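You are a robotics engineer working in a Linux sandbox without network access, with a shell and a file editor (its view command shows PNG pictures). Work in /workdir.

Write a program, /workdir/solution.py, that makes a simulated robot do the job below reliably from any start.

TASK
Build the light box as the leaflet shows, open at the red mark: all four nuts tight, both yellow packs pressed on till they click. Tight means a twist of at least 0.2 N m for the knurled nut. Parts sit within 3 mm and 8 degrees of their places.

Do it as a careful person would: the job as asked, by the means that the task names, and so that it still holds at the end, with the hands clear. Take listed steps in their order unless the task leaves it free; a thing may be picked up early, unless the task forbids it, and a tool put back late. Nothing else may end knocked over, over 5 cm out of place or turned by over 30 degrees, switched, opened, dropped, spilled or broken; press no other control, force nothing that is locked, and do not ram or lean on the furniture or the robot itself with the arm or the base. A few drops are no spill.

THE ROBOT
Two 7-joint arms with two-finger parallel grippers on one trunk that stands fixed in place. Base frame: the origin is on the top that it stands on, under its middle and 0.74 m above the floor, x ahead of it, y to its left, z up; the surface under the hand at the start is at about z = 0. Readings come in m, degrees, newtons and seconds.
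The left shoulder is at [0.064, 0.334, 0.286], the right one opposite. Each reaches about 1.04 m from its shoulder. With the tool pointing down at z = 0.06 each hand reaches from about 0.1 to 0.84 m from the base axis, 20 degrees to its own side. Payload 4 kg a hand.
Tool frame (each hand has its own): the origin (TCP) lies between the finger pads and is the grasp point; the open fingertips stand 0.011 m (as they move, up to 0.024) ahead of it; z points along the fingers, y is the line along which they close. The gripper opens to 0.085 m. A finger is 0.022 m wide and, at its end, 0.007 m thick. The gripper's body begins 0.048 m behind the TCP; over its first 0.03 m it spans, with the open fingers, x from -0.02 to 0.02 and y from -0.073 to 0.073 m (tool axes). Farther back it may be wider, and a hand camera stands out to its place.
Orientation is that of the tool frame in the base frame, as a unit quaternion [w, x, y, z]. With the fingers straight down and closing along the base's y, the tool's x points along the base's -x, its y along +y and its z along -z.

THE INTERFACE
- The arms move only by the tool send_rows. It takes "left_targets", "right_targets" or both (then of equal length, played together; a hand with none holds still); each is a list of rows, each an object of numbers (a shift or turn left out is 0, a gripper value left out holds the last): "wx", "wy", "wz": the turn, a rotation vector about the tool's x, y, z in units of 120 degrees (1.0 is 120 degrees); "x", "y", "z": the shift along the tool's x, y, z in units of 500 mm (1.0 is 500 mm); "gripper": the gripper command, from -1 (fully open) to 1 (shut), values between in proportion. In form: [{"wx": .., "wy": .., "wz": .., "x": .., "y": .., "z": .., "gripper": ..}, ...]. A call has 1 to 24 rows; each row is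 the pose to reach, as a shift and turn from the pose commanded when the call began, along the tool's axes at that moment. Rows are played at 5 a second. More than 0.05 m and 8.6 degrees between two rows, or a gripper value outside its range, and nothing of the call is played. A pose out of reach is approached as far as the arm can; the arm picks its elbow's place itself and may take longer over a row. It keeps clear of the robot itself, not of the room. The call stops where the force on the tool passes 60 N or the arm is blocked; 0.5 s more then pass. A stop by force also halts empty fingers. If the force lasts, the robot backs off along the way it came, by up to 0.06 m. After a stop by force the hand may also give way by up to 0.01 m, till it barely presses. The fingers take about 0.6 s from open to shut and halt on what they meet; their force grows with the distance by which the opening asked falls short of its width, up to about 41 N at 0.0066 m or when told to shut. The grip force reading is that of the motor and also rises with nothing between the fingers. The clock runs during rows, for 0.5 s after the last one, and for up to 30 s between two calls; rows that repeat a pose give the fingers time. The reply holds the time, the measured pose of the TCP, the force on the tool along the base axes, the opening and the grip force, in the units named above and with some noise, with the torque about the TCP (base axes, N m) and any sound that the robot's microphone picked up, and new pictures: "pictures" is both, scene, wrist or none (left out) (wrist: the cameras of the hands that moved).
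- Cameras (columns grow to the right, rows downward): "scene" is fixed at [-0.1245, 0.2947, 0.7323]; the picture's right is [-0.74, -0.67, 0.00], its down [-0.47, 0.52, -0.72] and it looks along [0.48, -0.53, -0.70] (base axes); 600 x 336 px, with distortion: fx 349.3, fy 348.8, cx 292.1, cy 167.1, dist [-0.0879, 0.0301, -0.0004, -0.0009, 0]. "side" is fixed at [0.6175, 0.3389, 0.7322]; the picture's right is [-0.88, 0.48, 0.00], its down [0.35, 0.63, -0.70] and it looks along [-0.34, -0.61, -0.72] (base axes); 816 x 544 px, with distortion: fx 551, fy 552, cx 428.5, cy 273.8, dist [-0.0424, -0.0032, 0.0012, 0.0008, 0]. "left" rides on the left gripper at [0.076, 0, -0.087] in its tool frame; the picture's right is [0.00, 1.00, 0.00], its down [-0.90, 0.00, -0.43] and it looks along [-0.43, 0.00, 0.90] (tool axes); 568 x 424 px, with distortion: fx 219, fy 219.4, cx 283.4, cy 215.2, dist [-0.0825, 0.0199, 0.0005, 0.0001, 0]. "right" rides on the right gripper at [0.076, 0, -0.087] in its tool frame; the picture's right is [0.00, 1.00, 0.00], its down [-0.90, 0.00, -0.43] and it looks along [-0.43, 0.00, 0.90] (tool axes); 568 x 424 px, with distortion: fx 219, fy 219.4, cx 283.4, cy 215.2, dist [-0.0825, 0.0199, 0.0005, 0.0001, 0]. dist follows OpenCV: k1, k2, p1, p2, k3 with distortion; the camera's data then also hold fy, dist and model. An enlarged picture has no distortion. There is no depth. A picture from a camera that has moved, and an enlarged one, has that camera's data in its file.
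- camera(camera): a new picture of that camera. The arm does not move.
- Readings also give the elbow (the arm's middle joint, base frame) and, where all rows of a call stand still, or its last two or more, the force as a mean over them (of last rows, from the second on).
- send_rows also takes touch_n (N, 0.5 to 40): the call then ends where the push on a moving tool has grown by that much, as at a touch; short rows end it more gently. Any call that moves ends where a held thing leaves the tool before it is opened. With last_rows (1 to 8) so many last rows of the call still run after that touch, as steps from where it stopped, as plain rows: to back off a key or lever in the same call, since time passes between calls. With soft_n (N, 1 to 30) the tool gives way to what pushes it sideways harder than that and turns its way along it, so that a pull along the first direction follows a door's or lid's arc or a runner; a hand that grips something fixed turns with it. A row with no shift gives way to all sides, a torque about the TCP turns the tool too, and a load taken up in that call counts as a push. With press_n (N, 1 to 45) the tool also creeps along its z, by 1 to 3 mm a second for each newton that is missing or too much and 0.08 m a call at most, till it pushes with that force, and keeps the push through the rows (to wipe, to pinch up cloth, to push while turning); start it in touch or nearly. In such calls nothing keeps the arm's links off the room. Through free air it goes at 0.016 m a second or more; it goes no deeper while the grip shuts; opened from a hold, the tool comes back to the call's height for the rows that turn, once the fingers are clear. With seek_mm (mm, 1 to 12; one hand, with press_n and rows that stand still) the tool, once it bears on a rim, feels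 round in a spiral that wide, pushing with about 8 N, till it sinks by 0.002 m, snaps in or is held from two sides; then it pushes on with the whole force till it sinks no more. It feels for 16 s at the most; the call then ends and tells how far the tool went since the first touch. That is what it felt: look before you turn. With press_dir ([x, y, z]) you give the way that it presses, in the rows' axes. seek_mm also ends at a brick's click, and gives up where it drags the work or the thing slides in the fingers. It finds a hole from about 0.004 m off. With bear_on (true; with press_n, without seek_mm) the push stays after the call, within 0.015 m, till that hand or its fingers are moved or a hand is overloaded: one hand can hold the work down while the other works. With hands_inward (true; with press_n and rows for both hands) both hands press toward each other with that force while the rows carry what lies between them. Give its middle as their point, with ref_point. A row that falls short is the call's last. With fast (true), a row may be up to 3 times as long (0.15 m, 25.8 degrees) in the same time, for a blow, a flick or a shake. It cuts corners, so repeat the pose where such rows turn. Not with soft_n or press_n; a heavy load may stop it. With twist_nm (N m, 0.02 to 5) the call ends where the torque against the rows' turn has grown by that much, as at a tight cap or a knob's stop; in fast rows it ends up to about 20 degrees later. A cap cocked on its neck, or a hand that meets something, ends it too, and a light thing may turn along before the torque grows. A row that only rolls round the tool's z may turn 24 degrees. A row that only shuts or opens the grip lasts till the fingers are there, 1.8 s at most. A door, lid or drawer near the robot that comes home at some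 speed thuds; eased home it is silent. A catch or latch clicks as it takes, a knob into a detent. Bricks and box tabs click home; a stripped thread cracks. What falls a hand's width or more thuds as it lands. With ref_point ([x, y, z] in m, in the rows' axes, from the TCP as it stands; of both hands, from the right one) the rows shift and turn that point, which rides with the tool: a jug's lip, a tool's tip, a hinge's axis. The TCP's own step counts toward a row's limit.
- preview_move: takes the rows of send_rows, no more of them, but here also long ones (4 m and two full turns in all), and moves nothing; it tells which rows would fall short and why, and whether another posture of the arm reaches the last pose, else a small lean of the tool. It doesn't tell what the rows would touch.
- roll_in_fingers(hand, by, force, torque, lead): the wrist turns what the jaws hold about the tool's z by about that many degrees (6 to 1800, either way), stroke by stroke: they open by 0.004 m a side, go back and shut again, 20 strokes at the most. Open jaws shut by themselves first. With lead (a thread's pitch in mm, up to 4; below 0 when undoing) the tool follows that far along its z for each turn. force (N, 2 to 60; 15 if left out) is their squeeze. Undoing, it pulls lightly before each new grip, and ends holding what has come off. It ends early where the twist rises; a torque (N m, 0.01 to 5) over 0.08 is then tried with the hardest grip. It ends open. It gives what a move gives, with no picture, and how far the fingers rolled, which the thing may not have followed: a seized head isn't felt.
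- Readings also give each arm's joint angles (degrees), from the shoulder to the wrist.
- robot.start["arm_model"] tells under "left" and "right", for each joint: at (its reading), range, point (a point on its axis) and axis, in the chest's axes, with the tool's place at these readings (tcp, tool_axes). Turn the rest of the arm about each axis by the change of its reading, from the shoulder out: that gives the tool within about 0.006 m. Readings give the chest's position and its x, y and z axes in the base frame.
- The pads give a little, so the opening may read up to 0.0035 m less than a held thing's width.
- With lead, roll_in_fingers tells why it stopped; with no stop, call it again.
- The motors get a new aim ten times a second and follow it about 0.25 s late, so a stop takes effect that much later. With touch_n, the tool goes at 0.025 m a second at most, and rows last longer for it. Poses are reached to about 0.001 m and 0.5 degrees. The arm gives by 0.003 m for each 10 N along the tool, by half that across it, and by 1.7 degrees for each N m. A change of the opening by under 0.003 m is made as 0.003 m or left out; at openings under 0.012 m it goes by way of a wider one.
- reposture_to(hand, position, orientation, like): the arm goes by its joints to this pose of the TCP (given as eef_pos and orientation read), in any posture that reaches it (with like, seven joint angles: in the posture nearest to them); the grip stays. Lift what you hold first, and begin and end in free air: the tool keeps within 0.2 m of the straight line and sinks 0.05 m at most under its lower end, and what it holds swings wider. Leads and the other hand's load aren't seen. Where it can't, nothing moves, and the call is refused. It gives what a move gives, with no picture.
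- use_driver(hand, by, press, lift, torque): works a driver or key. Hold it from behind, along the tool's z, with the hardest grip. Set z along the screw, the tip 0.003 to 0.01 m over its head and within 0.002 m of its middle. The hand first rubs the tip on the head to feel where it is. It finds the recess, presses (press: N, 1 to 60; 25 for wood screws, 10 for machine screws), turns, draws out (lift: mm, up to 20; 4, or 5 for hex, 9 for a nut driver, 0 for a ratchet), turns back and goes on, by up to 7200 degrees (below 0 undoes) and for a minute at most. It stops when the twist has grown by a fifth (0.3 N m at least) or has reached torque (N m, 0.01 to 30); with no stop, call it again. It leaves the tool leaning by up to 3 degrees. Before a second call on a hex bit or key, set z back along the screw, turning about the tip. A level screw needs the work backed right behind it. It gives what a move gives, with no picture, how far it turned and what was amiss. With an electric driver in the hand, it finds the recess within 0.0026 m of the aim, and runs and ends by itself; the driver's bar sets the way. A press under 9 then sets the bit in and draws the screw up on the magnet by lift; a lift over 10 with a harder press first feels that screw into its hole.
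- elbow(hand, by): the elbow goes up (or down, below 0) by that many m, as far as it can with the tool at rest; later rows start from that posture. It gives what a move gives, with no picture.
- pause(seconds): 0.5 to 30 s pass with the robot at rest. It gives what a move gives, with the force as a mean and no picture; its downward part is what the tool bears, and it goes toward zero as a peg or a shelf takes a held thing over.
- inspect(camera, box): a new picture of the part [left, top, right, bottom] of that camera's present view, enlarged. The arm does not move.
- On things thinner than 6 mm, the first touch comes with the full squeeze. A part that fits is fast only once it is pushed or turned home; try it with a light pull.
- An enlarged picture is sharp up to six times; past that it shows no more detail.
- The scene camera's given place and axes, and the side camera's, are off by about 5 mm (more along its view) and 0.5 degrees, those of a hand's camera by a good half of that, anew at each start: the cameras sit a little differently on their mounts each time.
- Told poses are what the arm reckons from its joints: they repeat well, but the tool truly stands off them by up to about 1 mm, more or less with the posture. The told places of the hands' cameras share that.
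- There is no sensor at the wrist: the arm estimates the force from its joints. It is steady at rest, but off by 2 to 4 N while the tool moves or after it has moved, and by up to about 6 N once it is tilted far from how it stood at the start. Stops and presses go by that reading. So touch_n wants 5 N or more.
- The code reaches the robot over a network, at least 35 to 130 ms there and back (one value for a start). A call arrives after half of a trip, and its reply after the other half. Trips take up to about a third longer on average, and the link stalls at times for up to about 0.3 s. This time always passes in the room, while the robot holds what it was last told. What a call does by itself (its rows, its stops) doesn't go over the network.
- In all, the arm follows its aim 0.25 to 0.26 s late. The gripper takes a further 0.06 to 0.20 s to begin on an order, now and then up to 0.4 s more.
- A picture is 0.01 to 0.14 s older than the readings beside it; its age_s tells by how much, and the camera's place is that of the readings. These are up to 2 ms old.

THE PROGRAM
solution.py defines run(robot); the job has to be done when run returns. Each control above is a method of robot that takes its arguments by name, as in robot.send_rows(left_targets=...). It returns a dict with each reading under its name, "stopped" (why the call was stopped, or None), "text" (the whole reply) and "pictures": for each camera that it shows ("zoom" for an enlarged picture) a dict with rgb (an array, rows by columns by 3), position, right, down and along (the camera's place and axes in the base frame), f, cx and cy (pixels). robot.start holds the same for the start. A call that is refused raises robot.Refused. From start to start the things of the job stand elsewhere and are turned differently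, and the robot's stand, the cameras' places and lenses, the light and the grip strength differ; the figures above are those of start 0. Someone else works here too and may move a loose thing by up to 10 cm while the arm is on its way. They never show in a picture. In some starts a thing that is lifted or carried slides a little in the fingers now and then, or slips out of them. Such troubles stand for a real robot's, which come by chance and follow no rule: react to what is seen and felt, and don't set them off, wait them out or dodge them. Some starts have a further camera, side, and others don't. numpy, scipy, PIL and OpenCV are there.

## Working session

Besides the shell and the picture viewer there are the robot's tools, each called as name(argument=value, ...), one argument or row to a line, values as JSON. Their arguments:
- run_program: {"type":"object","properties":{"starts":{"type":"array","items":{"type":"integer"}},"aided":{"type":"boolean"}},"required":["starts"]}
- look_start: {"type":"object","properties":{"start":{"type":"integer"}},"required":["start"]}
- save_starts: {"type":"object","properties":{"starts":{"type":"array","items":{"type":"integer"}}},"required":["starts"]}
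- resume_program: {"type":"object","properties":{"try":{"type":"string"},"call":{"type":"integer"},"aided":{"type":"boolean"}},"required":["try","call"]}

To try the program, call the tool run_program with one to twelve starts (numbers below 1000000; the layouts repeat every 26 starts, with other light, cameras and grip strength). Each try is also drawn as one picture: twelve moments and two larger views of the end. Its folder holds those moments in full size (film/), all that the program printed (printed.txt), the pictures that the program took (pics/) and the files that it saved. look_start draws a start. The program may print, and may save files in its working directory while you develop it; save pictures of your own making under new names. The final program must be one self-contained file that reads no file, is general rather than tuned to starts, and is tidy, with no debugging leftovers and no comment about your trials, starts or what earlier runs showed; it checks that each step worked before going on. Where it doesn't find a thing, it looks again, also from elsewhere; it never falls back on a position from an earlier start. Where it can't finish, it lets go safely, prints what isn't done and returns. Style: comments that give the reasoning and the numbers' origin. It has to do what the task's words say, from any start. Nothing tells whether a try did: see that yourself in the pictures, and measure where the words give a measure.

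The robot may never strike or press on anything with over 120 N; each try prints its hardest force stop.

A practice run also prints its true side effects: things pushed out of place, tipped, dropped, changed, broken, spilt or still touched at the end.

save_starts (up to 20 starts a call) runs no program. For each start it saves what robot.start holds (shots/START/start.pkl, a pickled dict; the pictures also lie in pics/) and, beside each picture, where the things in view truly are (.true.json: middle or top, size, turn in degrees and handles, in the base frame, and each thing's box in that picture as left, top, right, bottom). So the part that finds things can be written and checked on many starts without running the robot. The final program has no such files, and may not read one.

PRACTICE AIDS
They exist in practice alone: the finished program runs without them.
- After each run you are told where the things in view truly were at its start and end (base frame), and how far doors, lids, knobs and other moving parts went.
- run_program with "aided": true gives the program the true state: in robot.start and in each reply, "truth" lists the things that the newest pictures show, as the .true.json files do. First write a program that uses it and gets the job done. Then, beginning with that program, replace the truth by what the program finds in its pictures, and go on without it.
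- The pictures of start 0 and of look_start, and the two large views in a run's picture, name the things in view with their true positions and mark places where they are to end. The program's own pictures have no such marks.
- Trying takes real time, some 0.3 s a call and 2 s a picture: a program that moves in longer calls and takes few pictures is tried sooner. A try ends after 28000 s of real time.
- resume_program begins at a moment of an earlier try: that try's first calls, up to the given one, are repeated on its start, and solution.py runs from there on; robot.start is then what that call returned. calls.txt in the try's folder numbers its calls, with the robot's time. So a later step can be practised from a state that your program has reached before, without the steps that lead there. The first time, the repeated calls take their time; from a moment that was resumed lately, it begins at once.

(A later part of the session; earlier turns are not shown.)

```bash
cd /workdir && cat src/70_job.py
```

```text
# ---------------------------------------------------------------- looking and handling

def finger_shape(opening):
    """The fingers and their links, as far as they hide things from the hand camera."""
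    shape, h, t = Shape(), opening / 2, tips_ahead(opening)
    for s in (-1, 1):
        shape.solid(rectangle(0.022, 0.006, 0, s * (h + 0.0048)), t - 0.04, t)
        shape.solid(rectangle(0.03, 0.03, 0, s * (h + 0.018)), -0.06, t - 0.03)
    return shape.solid(rectangle(0.04, 0.14), -0.09, -0.06)


def likeliest(shift, noise):
    """How a part has moved in the jaws, from a measured shift.  One picture hardly tells a
    shift along its view from none, so weigh it against what is usual: a firm hold, or a slide."""
    cases = []
    for chance, spread in ((0.85, (0.7, 0.7, 0.4, 0.3, 0.4, 0.4)), (0.15, (2, 0.7, 8, 0.3, 3, 0.4))):
        prior = np.diag((np.repeat([MM, DEG], 3) * spread) ** 2)
        weighed = np.linalg.solve(prior + noise, shift)
        cases.append((2 * np.log(chance) - shift @ weighed - np.linalg.slogdet(prior + noise)[1], prior @ weighed))
    return max(cases, key=lambda case: case[0])[1]


# The left hand: out of the way, and looking at what the right one holds up over the middle of the table.
PARKED, WATCHING, SHOWING = hand_pose([0.3, 0.55, 0.36], 40), hand_pose([0.35, 0.42, 0.34], 90, 42), [0.35, -0.02, 0.3]


# In enlarged views from three sides a part fits to over 0.6, or to about 0.5 in
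# deep shadow or against a pattern.  Look-alikes such as empty holders stay under 0.45.
SEEN, LIKELY = 0.57, 0.45


class Worker:
    """Looks at things, takes them up and sets them down."""

    def __init__(self, robot):
        self.arm, self.room = Arm(robot), Room()
        self.wide = View(robot.start["pictures"]["right"])
        self.camera = inv(self.arm.pose) @ self.wide.told
        self.mount, self.calibrated, self.wood = np.eye(4), False, None
        # The held thing; the hand in its frame when it was taken, and as last measured.
        self.held = self.taken = self.grasp = None

    def foresee(self, hand):
        """The hand camera's view from this pose, without its picture."""
        view = self.wide
        view.told, view.mount, view.blockers = hand @ self.camera, self.mount, [(finger_shape(self.arm.opening), hand)]
        if self.arm.holding:
            view.blockers.append((self.held.kind.shape, hand @ inv(self.grasp)))
        return view

    def zoom(self, camera, wide, points, margin, pixel=0.0):
        """The part of a camera's wide view that shows these points, enlarged
        6 times at most, and no more than till a pixel there is of this size."""
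        uv = np.clip(wide.project(points), 0, wide.size)
        low, high = uv.min(0) - margin, uv.max(0) + margin
        least = pixel * wide.focal[0] / np.linalg.norm(points.mean(0) - wide.pose[:3, 3])
        half = np.clip(max(*(high - low) / wide.size, least), 1 / 6, 1) * wide.size / 2
        middle = np.clip((low + high) / 2, half, wide.size - half)
        return self.arm.picture(camera, np.rint(np.r_[middle - half, middle + half]).astype(int).tolist())

    def look(self, points=None, margin=8, pixel=0.0, at_held=False):
        """A view by the hand camera: all of it, or enlarged to these points."""
        wide = self.foresee(self.arm.pose)
        picture = self.arm.picture("right") if points is None else self.zoom("right", wide, points, margin, pixel)
        return View(picture, self.mount, wide.blockers[:1 if at_held else 2])

    def load(self):
        return apply(inv(self.grasp), self.held.kind.corners) if self.arm.holding else ()

    def rise(self):
        high = raised(self.arm.aim, self.load())
        if high[2, 3] > self.arm.aim[2, 3] + MM and self.arm.move(high, 0.015):
            raise Trouble("the hand was stopped on its way up")

    def travel(self, T):
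        """Up to cruising height and across to above T.  Long ways go by the joints,
        since rows that turn the hand swing the elbow out toward the wall."""
        self.rise()
        arm, load = self.arm, self.load()
        goal = raised(T, load)
        if (np.abs(untwist(inv(arm.aim) @ goal)) < np.repeat([0.07, 6 * DEG], 3)).all() and not arm.move(goal, 0.015):
            return
        for stop in self.room.route(arm.aim, goal, arm.opening, load):
            self.swing(stop)

    def swing(self, T, halvings=2):
        """The robot refuses some wide swings whole, but makes them in halves."""
        try:
            if self.arm.reposture(T):
                raise Trouble("the arm was stopped on its way")
        except Refused:
            if not halvings:
                raise
            for stop in links((posture(self.arm.aim) + posture(T)) / 2)[1], T:
                self.swing(stop, halvings - 1)

    def calibrate(self):
        """The camera's error on its mount stays with the hand and the plate stays on the table,
        so views of the plate with the wrist turned four ways give both."""
        guess, corners = self.room.base, BASE.corners[1::2]
        views, seen = [], []
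        for turn in (-135, -45, 45, 135):
            self.travel(hand_pose(guess[:3, 3], azimuth(guess[:3, 3]) + turn))
            view = self.look(apply(guess, corners), 14)
            rough = on_table(12 * MM, 3) + [(Z, 6 * MM)]
            found = fit([view], BASE.shape, guess, rough)
            found = refine([view], BASE.shape, found.pose, rough + [(ROLL, DEG), (PITCH, DEG)], ())
            if found.quality > 0.6:
                views.append(view)
                seen.append(view.project(apply(found.pose, corners)))
        if len(views) < 4:
            raise Trouble("the base can't be made out from all sides")

        def base(p):
            return guess @ twist(np.r_[p[6:8], 0, p[8:]])

        def misses(p):
            for view in views:
                view.mount = twist(p[:6])
            pixels = [view.project(apply(base(p), corners)) - uv for view, uv in zip(views, seen)]
            # Corners are good to 0.2 px; the mount is off by about 3 mm and a quarter degree.
            return np.r_[np.ravel(pixels) / 0.2, p[:3] / (3 * MM), p[3:6] / (0.25 * DEG)]

        p = least_squares(misses, np.zeros(11), x_scale=1e-3).x
        self.mount, self.calibrated, self.room.base = twist(p[:6]), True, upright(base(p))

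    def near_view(self, thing, reach):
        """Pixels finer than a third of a millimetre would only show where the shapes are a little off."""
        corners = [apply(thing.pose, thing.kind.corners) + (x, y, 0) for x, y in rectangle(2 * reach, 2 * reach)]
        return self.look(np.vstack(corners), 4, MM / 3)

    def measure(self, thing, views, reach, turn):
        """Renew the pose of a loose thing from close views of it."""
        kind = thing.kind
        others = self.room.bodies(thing) + [(SLOT, thing.pose)] * (kind in PANELS)
        found = fit(views, kind.shape, thing.pose, standing(kind, reach, turn), others)
        if found.quality < 0.4:
            raise Trouble(f"the {kind.name} isn't where it was")
        thing.pose = found.pose

    def viewpoints(self, thing):
        """For each of six sides the four hand poses that best show a thing and its surroundings; the best sides first."""
        room, sides = self.room, []
        corners = np.vstack([apply(thing.pose, thing.kind.corners) + (x, y, 0) for x, y in rectangle(0.04, 0.04)])
        hiding = [(shape, T, 0) for shape, T in room.bodies() + [(Shape(room.fixed), frame())]]
        eye = [*thing.middle[:2], max(0.31, thing.middle[2] + 0.25)]
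        # Far from the shoulder, only a hand that leans back gets its camera there.
        hands = [hand_pose((0, 0, 0), azimuth(eye) + turn, lean)
                 for turn, lean in ((0, 0), (60, 0), (-60, 0), (120, 0), (-120, 0), (0, -25), (0, -45))]
        for side in np.c_[circle(2, n=6), np.zeros(6)][[0, 2, 4, 1, 3, 5]]:
            poses = [(out, raised(shifted(T, eye + side * out - apply(T, self.camera[:3, 3]))))
                     for out in (0.13, 0.09, 0.05, 0.2, 0, -0.05, 0.28) for T in hands]
            # Views from straight above are all alike, so together they wouldn't tell the height.
            poses = [(round(self.foresee(T).shows(corners, hiding).mean() * 5) - (out <= 0), T) for out, T in poses
                     if reachable(T) and min(room.clearance([T], self.arm.opening)) > 0.01]
            sides += [sorted(poses, key=lambda pose: -pose[0])[:4]] * bool(poses)
        return [[T for _, T in side] for side in sorted(sides, key=lambda side: -side[0][0])]

    def examine(self, guess):
        """What enlarged views from three sides make of a thing: its stance, its pose and how well that fits."""
        views, others = [], self.room.bodies()
        for poses in self.viewpoints(guess)[:3]:
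            for T in poses:
                with suppress(Trouble):
                    self.travel(T)
                    views.append(self.near_view(guess, 0.02))
                    break
        if not views:
            return guess
        feet = np.unique(np.maximum(guess.pose[2, 3] + np.array([-0.01, 0, 0.01]), 0))
        found = leaning(views, self.wood, hunt(views, self.wood, guess.kind, feet, others, 1, [guess])[0], others)
        # Views tell height worst, and most things lie flat on the table, so that pose wins if it fits about as well.
        lying = Thing(found.kind, flat(*found.middle[:2], 0, yaw_of(found.pose)))
        lying = rated(views, self.wood, lying, standing(found.kind, 8 * MM, 5), others)
        return lying if lying.quality > found.quality - 0.03 else found

    def reach_for(self, thing, grip):
        """Bring the open jaws round a thing, looking from high up and again from just above it."""
        arm, kind = self.arm, thing.kind

        def hand(height=0.0):
            return above(thing.gripped @ grip.coming, height)

        self.rise()
        arm.grip(grip.opening)
        # From straight above a panel is a mere line; its ends show well only from the sides.
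        views = []
        for aside in (0.055, -0.055) if kind in PANELS else (0,):
            self.travel(shifted(hand(kind.bite + 0.03), upright(thing.pose)[:3, 1] * aside))
            views.append(self.near_view(thing, 8 * MM))
        self.measure(thing, views, 8 * MM, 5)
        near = hand(kind.bite + 0.03)
        if arm.move(shifted(near, UP * (arm.aim[2, 3] - near[2, 3])), 0.015) or arm.move(near, 0.02, touch_n=12):
            raise Trouble(f"the hand met something above the {kind.name}")
        self.measure(thing, [self.near_view(thing, 3 * MM)] + views * (kind in PANELS), 3 * MM, 1)
        if arm.move(hand(kind.bite + 0.005), 0.01, touch_n=8) or arm.move(hand(), 0.004, touch_n=8):
            # A finger may stop on what lies beside the part; 8 mm of it are enough to hold it.
            short = np.linalg.norm((arm.pose - hand())[:3, 3])
            if short > max(kind.bite - 8 * MM, 3 * MM):
                raise Trouble(f"the fingers met something at the {kind.name}")
            arm.move(hand(short + 1.5 * MM * (short > 3 * MM)))

    def take(self, thing, grip):
        """A thing that can't be taken is looked for anew, and then tried in another grip."""
        arm, room, kind = self.arm, self.room, thing.kind
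        try:
            self.reach_for(thing, grip)
            arm.grip(0)
            if not -min(4.5 * MM, grip.span / 2) < arm.opening - grip.span < 3 * MM:
                arm.grip(grip.opening)
                raise Trouble(f"the jaws didn't close on the {kind.name}")
        except Trouble:
            room.bumps.append(thing.gripped @ grip.coming)
            raise
        finally:
            room.loose.remove(thing)
        # The pads centre the part and lay its faces flat on themselves; along them it stays where it was.
        reached = grip.shut @ inv(thing.gripped @ grip.coming) @ arm.pose
        across = grip.shut[:3, 1] * ((reached - grip.shut)[:3, 3] @ grip.shut[:3, 1])
        self.grasp = self.taken = hand_pose(reached[:3, 3] - across, yaw_of(grip.shut), lean_of(reached))
        self.held, arm.holding, thing.pose = thing, grip.span, arm.pose @ inv(self.grasp)
        # Draw it gently off its peg or out of its slot.
        arm.move(above(arm.aim, 0.03), 0.008)

    def gauge(self):
        """Measure how the held part sits in the jaws."""
        kind, hand = self.held.kind, self.arm.pose
        pads = flat(*apply(self.taken, UP * 0.012), yaw_of(self.taken))
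        guess, taken = hand @ inv(self.grasp), hand @ inv(self.taken)
        view = self.look(apply(guess, kind.corners), 16, at_held=True)
        free = about(pads, zip(np.eye(6), (2 * MM, MM, 4 * MM, DEG, 2 * DEG, DEG)))
        firm = fit([view], kind.shape, guess, about(pads, [(X, 2 * MM), (Y, MM)]))
        slid = fit([view], kind.shape, shifted(taken, -UP * kind.bite * 0.4),
                   about(pads, [(X, 4 * MM), (Y, MM), (Z, kind.bite * 0.6), (PITCH, 5 * DEG)]))
        firm, slid = (refine([view], kind.shape, f.pose, free, ()) for f in (firm, slid))
        found = slid if slid.quality > firm.quality + 0.08 else firm
        if found.quality > 0.4:
            # Shading moves whole edges by some 0.15 mm, and a part shows about six of them.
            pixels = 0.15 * MM * view.focal[0] / np.linalg.norm(view.pose[:3, 3] - apply(taken, pads[:3, 3]))
            noise = np.linalg.inv(6 * found.hold / pixels ** 2 + np.diag(np.repeat([0.05, 1.0], 3) ** -2))
            shift = likeliest(untwist(inv(taken @ pads) @ found.pose @ pads), noise)
            self.grasp = inv(pads @ twist(shift) @ inv(pads)) @ self.taken

    def show(self):
        """Measure a held panel, which its own hand sees edge on, with the other hand's camera.  Shown
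        both ways round, that camera's error cancels, except along the fingers; the own camera gives that."""
        arm, kind, shifts = self.arm, self.held.kind, []
        middle = inv(self.grasp) @ frame(UP * kind.height / 2)
        for yaw in (0, 180):
            self.travel(hand_pose(SHOWING, yaw))
            arm.reposture(WATCHING, "left")
            guess = arm.pose @ inv(self.grasp)
            picture = self.zoom("left", View(arm.picture("left")), apply(guess, kind.corners), 14)
            view = View(picture, blockers=self.foresee(arm.pose).blockers[:1])
            freedom = about(frame(UP * kind.height / 2), [(X, 0.015), (Y, 0.008), (Z, 0.015), (PITCH, 8 * DEG)])
            found = fit([view], kind.shape, guess, freedom)
            if found.quality > 0.5:
                shifts.append(untwist(inv(guess @ self.grasp @ middle) @ found.pose @ self.grasp @ middle))
        arm.reposture(PARKED, "left")
        if len(shifts) == 2:
            held = middle @ twist(np.mean(shifts, 0) * [1, 0, 1, 0, 1, 0]) @ inv(middle) @ inv(self.grasp)
            view = self.look(apply(arm.pose @ held, kind.corners), 16, at_held=True)
            found = fit([view], kind.shape, arm.pose @ held, about(inv(held), [(Y, MM), (Z, 0.008)]))
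            self.grasp = self.taken = inv(found.pose) @ arm.pose

    def release(self):
        self.arm.grip(self.arm.holding + 2 * self.held.kind.spare)
        self.arm.move(above(self.arm.aim, 0.03), 0.01)
        self.rise()

    def set_down(self, T, stance):
        """Put the held part on the table or its holder, in this stance; it is let go only
        once it stands.  The push also turns back a part that has pivoted in the jaws."""
        arm, kind = self.arm, self.held.kind
        hand = T @ (frame() if stance is kind else kind.tip) @ self.taken
        self.travel(hand)
        arm.move(above(hand, kind.bite + 0.01), 0.02, touch_n=12)
        arm.move(above(hand, -0.005), 0.002, touch_n=12 if kind in PANELS else 6)
        if arm.pose[2, 3] > hand[2, 3] + kind.bite:
            raise Trouble(f"something is in the way of setting the {kind.name} down")
        self.held.kind, self.held.pose = stance, T
        self.room.loose.append(self.held)
        self.release()

    def relay(self, thing, spots, stance, worth):
        """Move a part to one of these spots in whatever grip it allows, if that costs less than worth."""
        cost, plan = self.room.plan(thing, spots, stance, anyhow=True)
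        if cost < worth:
            grip, thing.pose, target = plan
            self.take(thing, grip)
            self.set_down(target, stance)
        return cost < worth

    def tip(self, thing):
        """Tip a part back by a quarter turn.  The hand leans far for that,
        so from a tight spot the part is first moved as it lies."""
        room, kind = self.room, thing.kind
        spots = room.free_spots(thing, kind.before)
        if self.relay(thing, spots, kind.before, 14):
            return True
        roomy = (T for T in room.free_spots(thing, kind) if room.plan(Thing(kind, T), spots, kind.before)[0] < 12)
        self.relay(thing, list(islice(roomy, 16)), kind, 30)
        return self.relay(thing, room.free_spots(thing, kind.before), kind.before, 45)

    def stand_up(self, thing):
        """Tip a fallen part back and see how it then lies, till it is upright.  None if the hand can't get at it."""
        for _ in range(5):
            if thing.kind.before is thing.kind:
                return thing
            if not self.tip(thing):
                break
            self.room.loose.remove(thing)
            thing = self.examine(thing)
            if thing.quality < LIKELY:
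                raise Trouble(f"the {thing.kind.name} isn't where it was set down")
            self.room.loose.append(thing)
        return None
```

```bash
cd /workdir && cat src/80_build.py
```

```text
# ---------------------------------------------------------------- building

class Step:
    """One part of the leaflet.  entry is the height at which it meets its guide; it
    counts as in place if it stops less than slack above its place (in the base's frame)."""

    def __init__(self, kind, place, entry, slack):
        self.kind, self.place, self.entry, self.slack = kind, place, entry, slack * MM


# The red mark is on the base's -y side.  A nut meets its thread 6.6 mm above its place,
# a pack its contacts 2.4 mm above; each slack is well under what a part on a rim would show.
LEAFLET = ([Step(PUCK, flat(0, 0, RECESS_FLOOR, 0), PLATE, 3)]
           + [Step(POST, flat(x, y, PLATE, 0), ROD_TOP, 32) for x, y in RODS]
           + [Step(BACKDROP, flat(0, 0.065, PLATE, 0), POST_TOP, 30)]
           + [Step(DIFFUSER, flat(x, 0, PLATE, 90), POST_TOP, 30) for x in (0.09, -0.09)]
           + [Step(RAIL, flat(x, 0, POST_TOP, 90), ROD_TOP, 9) for x in (0.09, -0.09)]
           + [Step(BAR, flat(0, y, RAIL_TOP, 0), ROD_TOP, 9) for y in (0.065, -0.065)]
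           + [Step(NUT, flat(x, y, BAR_TOP, 0), ROD_TOP, 9) for x, y in RODS]
           + [Step(PACK, flat(0, y, BAR_TOP, 0), BAR_TOP + 4 * MM, 5.5) for y in (0.065, -0.065)])
THREAD = 6.6 * MM
MARK = np.c_[rectangle(12 * MM, 2 * MM, 0, -0.074), [PLATE] * 4]


class Builder(Worker):
    """Works through the leaflet."""

    def __init__(self, robot):
        super().__init__(robot)
        self.todo, self.surveys, self.clicked, self.at_first = list(LEAFLET), 0, False, None

    def overlook(self):
        """Pictures of the whole work place, each time from somewhat other places."""
        room, aside = self.room, circle(0.05, n=5)[2 * self.surveys % 5] * (self.surveys > 0)
        self.surveys += 1
        views = []
        if self.wood is None:
            self.travel(hand_pose([0.42, -0.17, 0.35], 0))
            views.append(self.look())
            self.wood = wood_tint(views[0])
            room.wall = Clutter(views, self.wood, []).wall
        right, middle, left = room.wall + 0.15, room.wall + 0.42, min(room.wall + 0.66, 0.08)
        for place in ((0.45, right), (0.45, middle), (0.42, left), (0.22, left), (0.22, middle), (0.22, right)):
            # Close to the shoulder the elbow swings back, where it may meet the wall.
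            poses = [hand_pose([*(place + aside + [ahead, 0]), 0.35], 0) for ahead in np.arange(5) * 0.025]
            self.travel(max(poses, key=lambda T: min(room.clearance([T], self.arm.opening, self.load())[0], 0.015)))
            views.append(self.look())
        return views

    def find_base(self, views):
        """The plate looks the same from both ends; the red mark tells them apart
        at first, and later the way that it stood before."""
        room = self.room
        guesses = [t.pose for t in sightings(views, self.wood, BASE, 0, [], 3)] + ([] if room.base is None else [room.base])
        if room.base is not None:
            guesses = [T @ rot("z", 180 * (T[:3, 0] @ room.base[:3, 0] < 0)) for T in guesses]
        found = max((fit(views, room.box(), T, on_table(6 * MM, 3)) for T in guesses), key=lambda f: f.quality, default=Fit(None))
        if found.quality < 0.5:
            raise Trouble("the base isn't in sight")
        if room.base is None:
            ends = [found.pose, found.pose @ rot("z", 180)]
            red = [colour_at(views, self.wood, "mark", apply(T, MARK)) for T in ends]
            if max(red) < 3 * min(red) + 0.02:
                raise Trouble("the red mark can't be made out")
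            found.pose = ends[np.argmax(red)]
        room.base = found.pose

    def survey(self):
        """Find the base, the parts that are still to go in, and what else stands around."""
        room = self.room
        self.arm.reposture(PARKED, "left")
        views = self.overlook()
        self.find_base(views)
        if not self.calibrated:
            self.calibrate()
            for view in views:
                view.mount = self.mount
            # Tall things first, since they hide the low ones.
            for kind in (POST, BACKDROP, DIFFUSER, RAIL, BAR, PUCK, PACK, NUT):
                room.loose += detect(views, self.wood, kind, self.missing(kind), [Thing(BASE, room.base)] + room.loose)
            self.at_first = views, room.bodies()
        else:
            room.loose = [t for t in room.loose if self.unmoved(t, views)]
        room.clutter = Clutter(views, self.wood, room.bodies())
        room.wall = room.clutter.wall
        if self.missing(self.todo[0].kind):
            self.recover(self.todo[0], views)
            room.clutter = Clutter(views, self.wood, room.bodies())

    def unmoved(self, thing, views):
        found = rated(views, self.wood, thing, standing(thing.kind, 2 * MM, 1), self.room.bodies(thing))
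        return found.quality > 0.68 and np.linalg.norm(found.middle - thing.middle) < 4 * MM

    def missing(self, kind):
        return sum(step.kind is kind for step in self.todo) - sum(t.kind in kind.stances for t in self.room.loose)

    def doubted(self, thing):
        """The thing, marked down if it lies inside a known body, or if it has been
        there from the start, like a bottle of its colour or a drawing on the leaflet."""
        views, bodies = self.at_first
        old = rated(views, self.wood, thing, askew(thing.kind, 3 * MM, 3), bodies).quality > LIKELY
        P = apply(thing.pose, np.vstack([thing.kind.skin, thing.kind.skin * [1, 1, 0.5]]))
        inside = any(s.distance(apply(inv(T), P)).min() < -3 * MM for shape, T in self.room.bodies() for s in shape.solids)
        return Thing(thing.kind, thing.pose, thing.quality - 0.25 * old - 0.5 * inside)

    def recover(self, step, views):
        """Look for parts that were dropped or moved: on the table, the base and the holders, and at their place in the box."""
        room, kind, missing = self.room, step.kind, self.missing(step.kind)
        guesses = hunt(views, self.wood, kind, (0, 0.012, max(0.022, step.place[2, 3])), room.bodies(), missing + 3)
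        guesses = best_first(map(self.doubted, guesses))[:5]
        sure, found = [t for t in guesses if t.quality > 0.7], []
        for guess in sure + [Thing(kind, room.base @ step.place, 0)] + [t for t in guesses[len(sure):] if t.quality > 0.3]:
            if sum(t.quality > SEEN for t in found) < missing:
                found = best_first(found + [self.doubted(self.examine(guess))])
        room.loose += [t for t in found if t.quality > LIKELY][:missing]

    def fetch(self, step):
        """Take up the handiest part for this step; returns its place, turned to suit the hand.
        One that has fallen over or onto the base goes first, since it may be in the way of the others."""
        room, kind = self.room, step.kind
        things, goals = [t for t in room.loose if t.kind in kind.stances], [room.base @ step.place]
        raised_again = list(filter(None, [self.stand_up(t) for t in things if t.kind is not kind]))
        things = raised_again or [t for t in room.loose if t.kind is kind]
        if not things:
            raise Trouble(f"no {kind.name} is in sight that the hand can get at")
        cost, plan, thing = min((room.plan(t, goals, kind) + (t,) for t in things),
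                                key=lambda option: option[0] - 20 * overlap(option[2], Thing(BASE, room.base)))
        if cost > 12 and kind not in PANELS and self.relay(thing, room.free_spots(thing, kind), kind, cost - 4):
            cost, plan = room.plan(thing, goals, kind)
        if plan is None:
            raise Trouble(f"the hand can't get at the {kind.name}")
        grip, thing.pose, target = plan
        self.take(thing, grip)
        return inv(room.base) @ target

    def guide(self, kind, place):
        """What leads the part to its place: the recess, the bar, or the rod or post at the camera's end.
        Returns its shape, its pose on the base, points that the camera must see, and its play."""
        if kind is PUCK:
            return RECESS, frame(), RECESS.points[::6, 0], on_table(3 * MM)
        if kind is PACK:
            return BAR.shape, shifted(place, -UP * BAR.height), PACK.corners[::2] * 1.2 + UP * BAR.height, on_table(3 * MM, 1)
        end = apply(place, self.grasp[:3, 0] * [kind.length / 2, 0, 0])
        x, y = min(RODS, key=lambda rod: np.linalg.norm(rod - end[:2]))
        if kind in PANELS:
            return POST.shape, frame((x, y, PLATE)), POST.corners[1::2], on_table(2 * MM, 3)
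        tip = Solid(rectangle(8 * MM, 8 * MM), max(place[2, 3], POST_TOP), ROD_TOP)
        return rods_shape([(0, 0)]), frame((x, y, 0)), tip.corners, on_table(2 * MM)

    def hover(self, place, points):
        """Hold the part over its place, no farther back or aside than it takes to see these points past it."""
        room = self.room
        hand = raised(room.base @ place @ self.grasp, self.load())

        def merit(T):
            free = reachable(T) and room.clearance([T], self.arm.opening, self.load())[0] > 5 * MM
            return free, self.foresee(T).shows(points).sum()

        steps = [(0, 0), (12, 0), (25, 0), (40, 0)] + [(back, side) for back in (0, 25) for side in (25, -25, 45, -45)]
        self.travel(max((shifted(hand, upright(hand)[:3, :2] @ [-back, side] * MM) for back, side in steps), key=merit))

    def sight(self, kind, place, again):
        """Measure both the held part and its guide; returns the hand's pose for the seated part.
        One camera sees both from one spot, so most of its error drops out."""
        room = self.room
        shape, at, points, play = self.guide(kind, place)
        self.hover(place, apply(room.base @ at, points))
        self.gauge()
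        slide = np.abs(untwist(self.taken @ inv(self.grasp))) > np.repeat([2 * MM, 0.7 * DEG], 3)
        if kind in PANELS and (again or slide.any()):
            self.show()
            self.hover(place, apply(room.base @ at, points))
        found = fit([self.look()], room.box(), room.base, on_table(6 * MM, 2))
        if found.quality < 0.4:
            raise Trouble("the base isn't where it was")
        room.base = found.pose
        guess = room.base @ at
        others = [(s, T) for s, T in room.bodies() if s is not BASE.shape and (s is not shape or apart(T, guess) > 5 * MM)]
        found = fit([self.look(apply(guess, points), 10)], shape, guess, play, others)
        return shifted(room.base @ place, (found.pose - guess)[:3, 3] * (found.quality > 0.5)) @ self.grasp

    def lower(self, step, seat):
        """Down toward the seat, by touch; whether the part got there.  If not, the hand is back above the guide."""
        arm = self.arm
        entry = shifted(seat, UP * (step.entry - step.place[2, 3]))
        if arm.pose[2, 3] > entry[2, 3] + 0.012:
            arm.move(shifted(entry, UP * (arm.aim[2, 3] - entry[2, 3])), 0.015)
            if arm.move(shifted(entry, UP * 0.02), 0.02, touch_n=12):
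                raise Trouble(f"the {step.kind.name} met something above its place")
        caught = arm.move(shifted(entry, UP * 0.004), 0.008, touch_n=8) or arm.move(shifted(entry, -UP * 0.005), MM, touch_n=5)
        # Once it is in its guide, friction may stop it on the way, so try a little harder.
        for force in () if caught else (8, 12, 16):
            if arm.pose[2, 3] > seat[2, 3] + step.slack:
                arm.move(shifted(seat, -UP * 0.002), 0.003, touch_n=force)
        # A panel that stops short has slid in the jaws, or has pivoted and stands askew in its grooves.
        short = arm.pose[2, 3] - seat[2, 3]
        if short < step.slack and (short < 6 * MM or step.kind not in PANELS or self.spot(step)):
            return True
        arm.move(shifted(arm.aim, UP * (entry[2, 3] + 0.008 - arm.aim[2, 3])), 0.005)
        return False

    def insert(self, step, place):
        """Guides leave about a millimetre of play.  If the part lands on a rim, measure
        again, since it may have slid in the jaws, and then feel round that far."""
        ring = circle(2.6 * MM, n=6)[[0, 3, 1, 4, 2, 5]]
        for attempt, (x, y) in enumerate([(0, 0), (0, 0), *ring]):
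            if self.lower(step, shifted(self.sight(step.kind, place, attempt > 0), (x, y, 0))):
                return
        raise Trouble(f"the {step.kind.name} doesn't go into its place")

    def spot(self, step):
        """The part of this step if the hand camera, from above its place, sees it there; else None."""
        room, kind = self.room, step.kind
        T = shifted(room.base @ step.place, UP * THREAD * (kind is NUT))
        view = self.look(apply(T, kind.corners), 14, MM / 3, at_held=True)
        found = fit([view], kind.shape, T, on_table(2 * MM, 0 if kind.round else 1) + [(Z, 3 * MM)], room.bodies())
        colour = colour_at([view], self.wood, kind.name, apply(found.pose, kind.skin), room.bodies())
        # The empty recess has the puck's outline, and the bare bar has edges like a pack's.
        least_edges, least_colour = {PUCK: (0.5, 0.1), PACK: (0.4, 0.22), RAIL: (0.75, 0),
                                     BAR: (0.75, 0.1), BACKDROP: (0.75, 0)}.get(kind, (0.6, 0))
        return Thing(kind, found.pose) if found.quality > least_edges and colour >= least_colour else None

    def in_place(self, step, thing):
        """Whether a part that was found after a mishap has stayed in its place or slid into it."""
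        kind, off = step.kind, inv(self.room.base @ step.place) @ thing.pose
        miss = apply(off, UP * kind.height / 2) - UP * kind.height / 2
        miss[2] -= np.clip(miss[2], 0, THREAD * (kind is NUT))
        straight = off[2, 2] > np.cos(4 * DEG) and (kind.round or abs(wrap(yaw_of(off), kind.symmetry)) < 4)
        return thing.kind is kind and straight and np.linalg.norm(miss) < 2.5 * MM and (self.clicked or kind is not PACK)

    def press_home(self):
        """Push the held pack on with 50 N at most; whether it clicked."""
        arm = self.arm
        arm.heard = ""
        # The arm gives 3 mm for each 10 N, so each row adds under 7 N.
        for _ in range(12):
            if "snap" in arm.heard or arm.force > 46 or arm.play([shifted(arm.aim, -UP * 0.002)]):
                break
        arm.play([shifted(arm.aim, UP * arm.force * 0.3 * MM)])
        # A pack that stands a light pull is home even if its click went unheard.
        self.clicked = "snap" in arm.heard or arm.move(shifted(arm.pose, UP * 0.008), MM, touch_n=6)
        return self.clicked

    def press_on(self, step, place):
        """A pack that has tumbled doesn't show which way up it is.  On its side it is 2 mm narrower in
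        the jaws, and upside down it won't click; then it is rolled over on the table for another try."""
        on_side = self.arm.opening < PACK.width - MM
        for _ in range(0 if on_side else 2):
            self.insert(step, place)
            if self.press_home():
                return
        self.put_back()
        pack = self.held
        try:
            pack.kind = ON_SIDE if on_side else UPSIDE_DOWN
            while pack.kind is not PACK and self.tip(pack):
                pass
        finally:
            pack.kind = PACK
        raise Trouble("the pack lay on its side" if on_side else "the pack didn't click")

    def tighten(self, nut):
        """Run a nut down its thread (1 mm pitch, six turns) with an upright hand centred on it.  The wrist's
        torque reading is coarse, so ask for well over 0.2 N m and take a stop only when it repeats."""
        arm, p = self.arm, nut.pose[:3, 3]
        nut.pose, grip = flat(*p, azimuth(p)), Grip(NUT)
        grip.coming = shifted(grip.coming, UP * 0.002)
        self.reach_for(nut, grip)
        stops = 0
        for _ in range(9):
            stopped = arm.call("roll_in_fingers", hand="right", by=720, lead=1.0, torque=0.38, force=25)
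            stops = stops + 1 if stopped and "torque" in stopped else 0
            if stops == 2 or stopped and not stops:
                break
        self.rise()
        if stops < 2:
            raise Trouble("the nut didn't get tight")

    def build(self, step):
        room, kind = self.room, step.kind
        part = next((t for t in room.loose if self.in_place(step, t)), None)
        if part:
            room.loose.remove(part)
        else:
            (self.press_on if kind is PACK else self.insert)(step, self.fetch(step))
            self.release()
            part = self.spot(step)
            if part is None:
                raise Trouble(f"the {kind.name} isn't seen in its place")
        if kind is NUT:
            self.tighten(part)
        room.built.append(Thing(kind, step.place))
        self.clicked = False

    def put_back(self):
        """Empty the hand: where the part came from, or else on open table."""
        if self.arm.holding:
            kind = self.held.kind
            try:
                self.set_down(self.held.pose, kind)
            except Dropped:
                raise
            except Trouble:
                for T in self.room.free_spots(self.held, kind, 1)[:1]:
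                    self.set_down(T, kind)

    def work(self):
        """After any trouble the hand is emptied and the table surveyed anew before the step is tried again."""
        failures, unsure = 0, True
        while self.todo and failures < 10:
            # The hand's shape is drawn a little large, so as a last resort it may seem to graze things.
            self.room.least_gap = 2 * MM if failures < 3 else -3 * MM
            try:
                if unsure:
                    self.put_back()
                    self.survey()
                self.build(self.todo[0])
            except (Trouble, ValueError, cv2.error) as trouble:
                # A picture on which a fit breaks down is cured in the same way, by looking again.
                print(f"{self.todo[0].kind.name}: {trouble}")
                failures, unsure = failures + 1, True
            else:
                self.todo.pop(0)
                failures, unsure = 0, False

    def leave(self):
        """Empty the hand, take it well clear of everything and tell how the job stands."""
        with suppress(Trouble):
            self.put_back()
        with suppress(Trouble):
            self.rise()
            self.travel(hand_pose([0.35, -0.17, 0.35], 0))
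        print("not done: " + ", ".join(step.kind.name for step in self.todo) if self.todo else "the light box is built")


def run(robot):
    builder = Builder(robot)
    try:
        builder.work()
    finally:
        builder.leave()
```

```bash
cd /workdir && cat dev/t_doubt.py && cat dev/ed.py && cat dev/log.py && cat dev/x16.py dev/inj.py
```

```text
exec(open('/workdir/dev/ck.py').read())
say=lambda *a:None
hunt=_hunt
for run in sys.argv[1:]:
    r='runs/'+run; w0=ck(run,min(int(x[:-4]) for x in os.listdir(r+'/ck')))
    v0,_=views_of(sorted(glob.glob(f'{r}/views*.pkl'),key=lambda s:int(s.split('views')[-1][:-4]))[0])
    for v in v0: v.mount=w0.mount
    w0.at_first=v0,w0.room.bodies(); out=[]
    for f in sorted(glob.glob(r+'/exam*.pkl'),key=lambda s:int(s.split('exam')[-1][:-4]))[:16]:
        vs,wood,g,bodies,truth=exam(f)
        t=hunt(vs,wood,g.kind,np.unique(np.maximum(g.pose[2,3]+np.array([-.01,0,.01]),0)),bodies,1,[g])[0]
        w0.room.bodies=lambda:bodies
        real=any(np.linalg.norm(x['centre']-t.middle)<.012 and t.kind.name.split()[-1] in x['name'] for x in truth or [])
        if t.quality>.35 or real: out.append('%s%s %.2f>%.2f'%('*'*real,kname(t.kind),t.quality,w0.doubted(t).quality)+('' if real else mm(t.middle)))
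    print(run,*out,sep=' | ',flush=True)
def sub(p,a,b):
    p='/workdir/'+p; s=open(p).read(); assert s.count(a)==1,(p,a,s.count(a)); open(p,'w').write(s.replace(a,b))
def between(p,a,b,new):
    p='/workdir/'+p; s=open(p).read(); assert s.count(a)==1,(p,a,s.count(a)); i=s.index(a); j=s.index(b,i) if b else len(s); open(p,'w').write(s[:i]+new+s[j:])

# ---- development harness
import pickle,time,os,base64,zlib,sys,traceback
HARD={}; NFIT=[0]; NCALL=[0]; TRUTH=[None]; W=[None]; CLOCK=[0]
def say(*a): open('log.txt','a').write(' '.join(str(np.round(x,4)) if isinstance(x,(float,np.ndarray)) else str(x) for x in a)+'\n')
def mm(v): return '('+' '.join('%.1f'%x for x in np.r_[v[:3]*1e3,np.degrees(v[3:])])+')'
def short(T): return '[%.1f %.1f %.1f %.1f°]'%(*(T[:3,3]*1e3),yaw_of(T))
_print=print
def print(*a): say('PRINT',*a); open('ev.txt','a').write(f'{NCALL[0]} '+' '.join(map(str,a))+'\n')
def overlay_pic(tag,view,shape,pose,others,q):
    n=NFIT[0]; NFIT[0]+=1
    im=np.ascontiguousarray(np.clip(view.rgb[...,::-1],0,255).astype(np.uint8))
    uv,_,_=outline_in(view,shape,pose,np.eye(6)[:1],others)
    for u,v in uv: cv2.circle(im,(int(u*8),int(v*8)),7,(255,0,255),-1,cv2.LINE_AA,3)
    os.makedirs('fits',exist_ok=True); cv2.putText(im,f'{n} {tag} {q:.2f}',(4,18),0,.6,(0,255,255),2); cv2.imwrite(f'fits/{n:03d}.jpg',im,[1,80])
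    return n,len(uv)
_fit=fit
def fit(views,shape,T,freedom,others=()):
    f=_fit(views,shape,T,freedom,others); fr=sys._getframe(1); who=fr.f_code.co_name
    if who=='rated': who=fr.f_back.f_code.co_name
    if who not in('detect','<genexpr>','<listcomp>','hunt','unmoved'):
        n,c=overlay_pic(who,views[0],shape,f.pose,others,f.quality)
        say('  FIT',n,who,'pic',getattr(views[0],'number',None),'q %.2f n %d'%(f.quality,c),mm(untwist(inv(T)@f.pose)))
    return f
LASTC=[0]; _colour_at=colour_at
def colour_at(*a,**k): LASTC[0]=_colour_at(*a,**k); return LASTC[0]
class Spy:
    def __init__(s,robot): s.r=robot; s.start=robot.start; s.Refused=robot.Refused
    def __getattr__(s,c):
        def call(**k):
            NCALL[0]+=1
            try: t=getattr(s.r,c)(**k)
            except s.Refused as e: say(NCALL[0],c,'REFUSED',e); raise
            CLOCK[0]=t.get('clock',CLOCK[0])
            if c in('camera','inspect','preview_move'):
                TRUTH[0]=t.get('truth')
                for p in t['pictures'].values(): p['number']=NCALL[0]
                return t
            rows=k.get('right_targets',[])
            o=' '.join(f'{a}={round(b,4) if isinstance(b,float) else b}' for a,b in k.items() if a not in('right_targets','like','position','orientation','hand'))
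            if rows and 'gripper' in rows[0]: o+='grip %.2f'%rows[0]['gripper']
            known=('eef_pos','orientation','contact_force','wrist_torque','grip_width','grip_force','joint angles','elbow')
            extra=' | '.join(l for l in t['text'].split('\n') if not l.startswith(tuple(h+'_'+q for h in('left','right') for q in known)+('chest','clock','stopped','right joints allow','head pan','left_mean','right_mean','hardest','stops so','left joints allow')) and l!=t['stopped'])
            for l in t['text'].split('\n'):
                if l.startswith(('hardest','stops so')) and HARD.get(l[:5])!=l: HARD[l[:5]]=l; extra+=' !! '+l
            w_,x_,y_,z_=t['right_orientation']; off=np.linalg.norm(links(posture(frame(t['right_eef_pos'],Rotation.from_quat([x_,y_,z_,w_]).as_matrix())))[0][:3,3]-t['right_elbow'])
            if off>.05 and NCALL[0]>1: extra+=' ELBOW %.0f %s'%(off*1e3,t['right_joint angles'])
            say(NCALL[0],c[:4],len(rows),o,'t',t['clock'],'p',' '.join('%.1f'%(x*1e3) for x in t['right_eef_pos']),'F',t['right_contact_force'],'w %.1f'%(t['right_grip_width']*1e3),t['right_grip_force'],(t['stopped'] or '')[:90],extra,*([t['right_wrist_torque'],t['right_joint angles'][6]] if c[:4]=='roll' else []))
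            return t
        return call
_vi=View.__init__
def _init(s,picture,*a,**k): _vi(s,picture,*a,**k); s.number=picture.get('number')
View.__init__=_init
def kname(k): return 'pack/2' if k is ON_SIDE else 'pack/3' if k is UPSIDE_DOWN else k.name+('' if k is k.stances[0] else '/%d'%k.stances.index(k))
KINDS={kname(s):s for k in list(globals().values()) if isinstance(k,Kind) for s in k.stances+[k]}
class Pk(pickle.Pickler):
    def persistent_id(s,o):
        if isinstance(o,Kind): return ('kind',kname(o))
        if isinstance(o,Step): return ('step',LEAFLET.index(o))
        if isinstance(o,Spy): return ('spy',0)
    def reducer_override(s,o):
        if isinstance(o,type) and o.__name__ in globals() and globals()[o.__name__] is o: return (eval,(f'__import__("builtins").G[{o.__name__!r}]',))
        return NotImplemented
import builtins,io; builtins.G=globals()
def save(w,name):
    rgb=w.wide.rgb; w.wide.rgb=None; st=w.arm.state; w.arm.state={}; cls={id(c):(c,c.gaps) for c in (w.room.clutter,) if c}; af=w.at_first; w.at_first=af and ([],af[1])
    for c,g in cls.values(): c.gaps=np.int8(np.clip(g/.002,-100,100))
    b=io.BytesIO(); Pk(b).dump((NCALL[0],w.__dict__)); w.wide.rgb=rgb; w.arm.state=st; w.at_first=af
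    for c,g in cls.values(): c.gaps=g
    os.makedirs('ck',exist_ok=True); open(f'ck/{NCALL[0]}.pkl','wb').write(zlib.compress(b.getvalue())); say('CHECKPOINT',NCALL[0],name)
def make(robot):
    spy=Spy(robot)
    if 'RESUME' not in globals(): return Builder(spy)
    class Up(pickle.Unpickler):
        def persistent_load(s,p): return KINDS[p[1]] if p[0]=='kind' else LEAFLET[p[1]] if p[0]=='step' else spy
    NCALL[0],d=Up(io.BytesIO(zlib.decompress(base64.b64decode(RESUME)))).load()
    r=robot.pause(seconds=.5); r2=robot.camera(camera='right'); NCALL[0]+=2
    spy.start={**robot.start,**r,'pictures':r2['pictures']}
    w=Builder(spy); w.__dict__.update(d); w.arm.state=dict(spy.start)
    for c in {w.room.clutter}-{None}: c.gaps=c.gaps*.002
    return w
def after(cls,name,fn,before=None):
    old=getattr(cls,name)
    def new(s,*a,**k):
        if before: before(s,*a)
        r=old(s,*a,**k)
        if fn: fn(s,r,*a)
        return r
    setattr(cls,name,new)
after(Builder,'build',None,lambda w,step,*a:save(w,'STEP %d %s'%(LEAFLET.index(step),step.kind.name)))
after(Builder,'survey',lambda w,r:say('SURVEY base',short(w.room.base),'wall %.3f'%w.room.wall,'mount',mm(untwist(w.mount)),*[kname(t.kind)+short(t.pose) for t in w.room.loose]))
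after(Worker,'take',None,lambda w,t,g:say('TAKE',kname(t.kind),short(t.pose),'lean %.0f'%lean_of(g.shut),'at',mm(g.shut[:3,3]),'turn %.0f %.0f'%(yaw_of(g.shut),yaw_of(g.coming))))
def near_truth(p):
    c=[(np.linalg.norm(t['centre']-p),i,t) for i,t in enumerate(TRUTH[0] or []) if t['name']!='light box base']
    if c and min(c)[0]<.04: t=min(c)[2]; return 'TRUE-EST',mm(t['centre']-p),'tilt',t['tilt']
    return ()
after(Worker,'gauge',lambda w,r:say('  GAUGE',mm(untwist(w.taken@inv(w.grasp))),*near_truth(apply(w.arm.pose@inv(w.grasp),UP*w.held.kind.height/2))))
after(Builder,'spot',lambda w,r,step:say('SPOT',sys._getframe(2).f_code.co_name,step.kind.name,'colour %.2f'%LASTC[0],*near_truth(apply(w.room.base@step.place,UP*step.kind.height/2))))
after(Builder,'lower',lambda w,r,step,seat:say('LOWER',step.kind.name,r,mm(w.arm.pose[:3,3]-seat[:3,3])))
def dump(views,name,extra): pickle.dump(([{k:v for k,v in x.__dict__.items() if k not in('rgb','blockers','_slopes')}|{'rgb':np.uint8(x.rgb),'hand':x.blockers[0][1]} for x in views],extra),open(name,'wb'))
def tell(t): return '%s q %.2f %s tilt %.0f'%(kname(t.kind),t.quality,mm(t.middle),np.degrees(np.arccos(min(t.pose[2,2],1))))
_hunt=hunt
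def hunt(views,wood,kind,feet,others,count,guesses=()):
    r=_hunt(views,wood,kind,feet,others,count,guesses)
    if W[0] is None: return r
    if guesses:
        n=[overlay_pic('examine '+kname(r[0].kind),v,r[0].kind.shape,r[0].pose,others,r[0].quality)[0] for v in views]
        say('EXAMINE',n,tell(guesses[0]),'->',tell(r[0]),*near_truth(r[0].middle)); open('ev.txt','a').write('   exam %d %s %s\n'%(n[0],tell(r[0]),' '.join(map(str,near_truth(r[0].middle)))))
        dump(views,f'exam{n[0]}.pkl',(W[0].arm.opening,wood,kname(guesses[0].kind),guesses[0].pose,[(kname(t.kind),t.pose) for t in W[0].room.loose]+[(kname(t.kind),W[0].room.base@t.pose) for t in W[0].room.built]+[('base',W[0].room.base)],TRUTH[0]))
    else: say('HUNT',*[tell(t)+';' for t in r[:5]])
    return r
after(Worker,'examine',lambda w,r,g:say('EXAMINED',tell(r),*near_truth(r.middle)))
after(Builder,'doubted',lambda w,r,t:sys._getframe(2).f_code.co_name=='recover' and say('DOUBTED %.2f'%r.quality))
after(Worker,'show',lambda w,r:say('  SHOWN',*near_truth(apply(w.arm.pose@inv(w.grasp),UP*w.held.kind.height/2))))
after(Worker,'relay',lambda w,r,t,spots,st,worth:say('RELAY',kname(t.kind),kname(st),worth,r))
after(Room,'plan',lambda room,r,t,*a:say('  PLAN',kname(t.kind),mm(t.middle),'cost %.1f'%r[0]))
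def odd(w,views):
    if 'truth' not in w.arm.robot.start: return
    for t in w.arm.robot.r.camera(camera='scene')['truth']:
        if t['tilt']>6: say('ODD',t); open('ev.txt','a').write(f"   odd {t['name']} tilt {t['tilt']} {t['centre']}\n")
    NCALL[0]+=1
    dump(views,f'views{NCALL[0]}.pkl',w.arm.opening)
after(Builder,'overlook',odd)
def score(robot):
    if 'truth' not in robot.start: return ''
    seen={}
    for cam in('scene','right'):
        for t in robot.camera(camera=cam)['truth']: seen[(t['name'],*t['centre'])]=t
    b=[t for t in seen.values() if t['name']=='light box base']
    if not b: return 'nobase'
    B=flat(*b[0]['centre'][:2],0,b[0]['yaw'])
    for t in seen.values(): say('END',t['name'],mm(apply(inv(B),t['centre'])),'yaw',round(wrap(t['yaw']-b[0]['yaw'])),'tilt',t['tilt'],t['foot_top_z'],{k:v for k,v in t.items() if k not in('name','centre','size','yaw','tilt','foot_top_z')} or '')
def run(robot):
    w=W[0]=make(robot)
    try: (main if 'main' in globals() else Builder.work)(w)
    except Exception: say(traceback.format_exc()); _print('CRASH',traceback.format_exc()[-300:])
    if 'main' not in globals(): w.leave()
    score(robot)
    _print('left',len(w.todo),'calls',NCALL[0],'t',CLOCK[0],'events',len(open('ev.txt').readlines()) if os.path.exists('ev.txt') else 0)


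POOL=('post','rail','light bar'); COUNT=3

# ---- injected slips: POOL of kind names, COUNT of them per start; the jaws open a little at a random moment after the take
INJ=globals().get('INJ'); _fetch=Builder.fetch
BOX=globals().get('BOX',.1); SWING=globals().get('SWING',.18)
def fetch(w,step):
    global INJ
    place=_fetch(w,step); arm=w.arm; kind=step.kind
    rng=np.random.default_rng(int(abs(arm.pose[0,3])*1e6))
    if INJ is None:
        ix=[i for i,s in enumerate(LEAFLET) if s.kind.name in POOL]
        INJ=[int(i) for i in rng.choice(ix,COUNT,replace=False)]; say('INJ',INJ)
    if LEAFLET.index(step) in INJ:
        INJ.remove(LEAFLET.index(step))
        T=raised(arm.aim,w.load()); phase='rise'; u=rng.random(); goal=raised(w.room.base@place@w.grasp,w.load())
        if u<BOX: phase='box'; w.travel(shifted(goal,(*rng.normal(0,.006,2),0))); T=arm.aim
        elif u<BOX+SWING:
            phase='swing'; w.rise(); S=links(posture(arm.aim)+(posture(goal)-posture(arm.aim))*rng.uniform(.1,.8))[1]
            with suppress(Refused):
                if min(w.room.clearance([S],arm.opening,w.load()))>.01: w.travel(S)
            T=arm.aim
        else: T=shifted(arm.aim,(T-arm.aim)[:3,3]*rng.random())
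        s={NUT:25,PACK:20,PUCK:15,BAR:4,RAIL:4,POST:3}.get(kind,.8)
        S=T@rot('y',np.clip(rng.normal(0,s),-45,45))@rot('x',np.clip(rng.normal(0,s/2 if kind not in(BAR,RAIL) else 10),-25,25))
        arm.move(T,.015)
        if reachable(S) and min(w.room.clearance([S],arm.opening,w.load()))>.01: arm.reposture(S)
        p=(arm.pose@inv(w.grasp))[:3,3]; arm.grip(arm.holding+.008); arm.call('pause',arm.aim,seconds=1.5)
        arm.grip(.04); w.rise(); save(w,'DROPPED')
        raise Dropped(f'INJECTED {phase} {mm(p)}')
    return place
Builder.fetch=fetch
```

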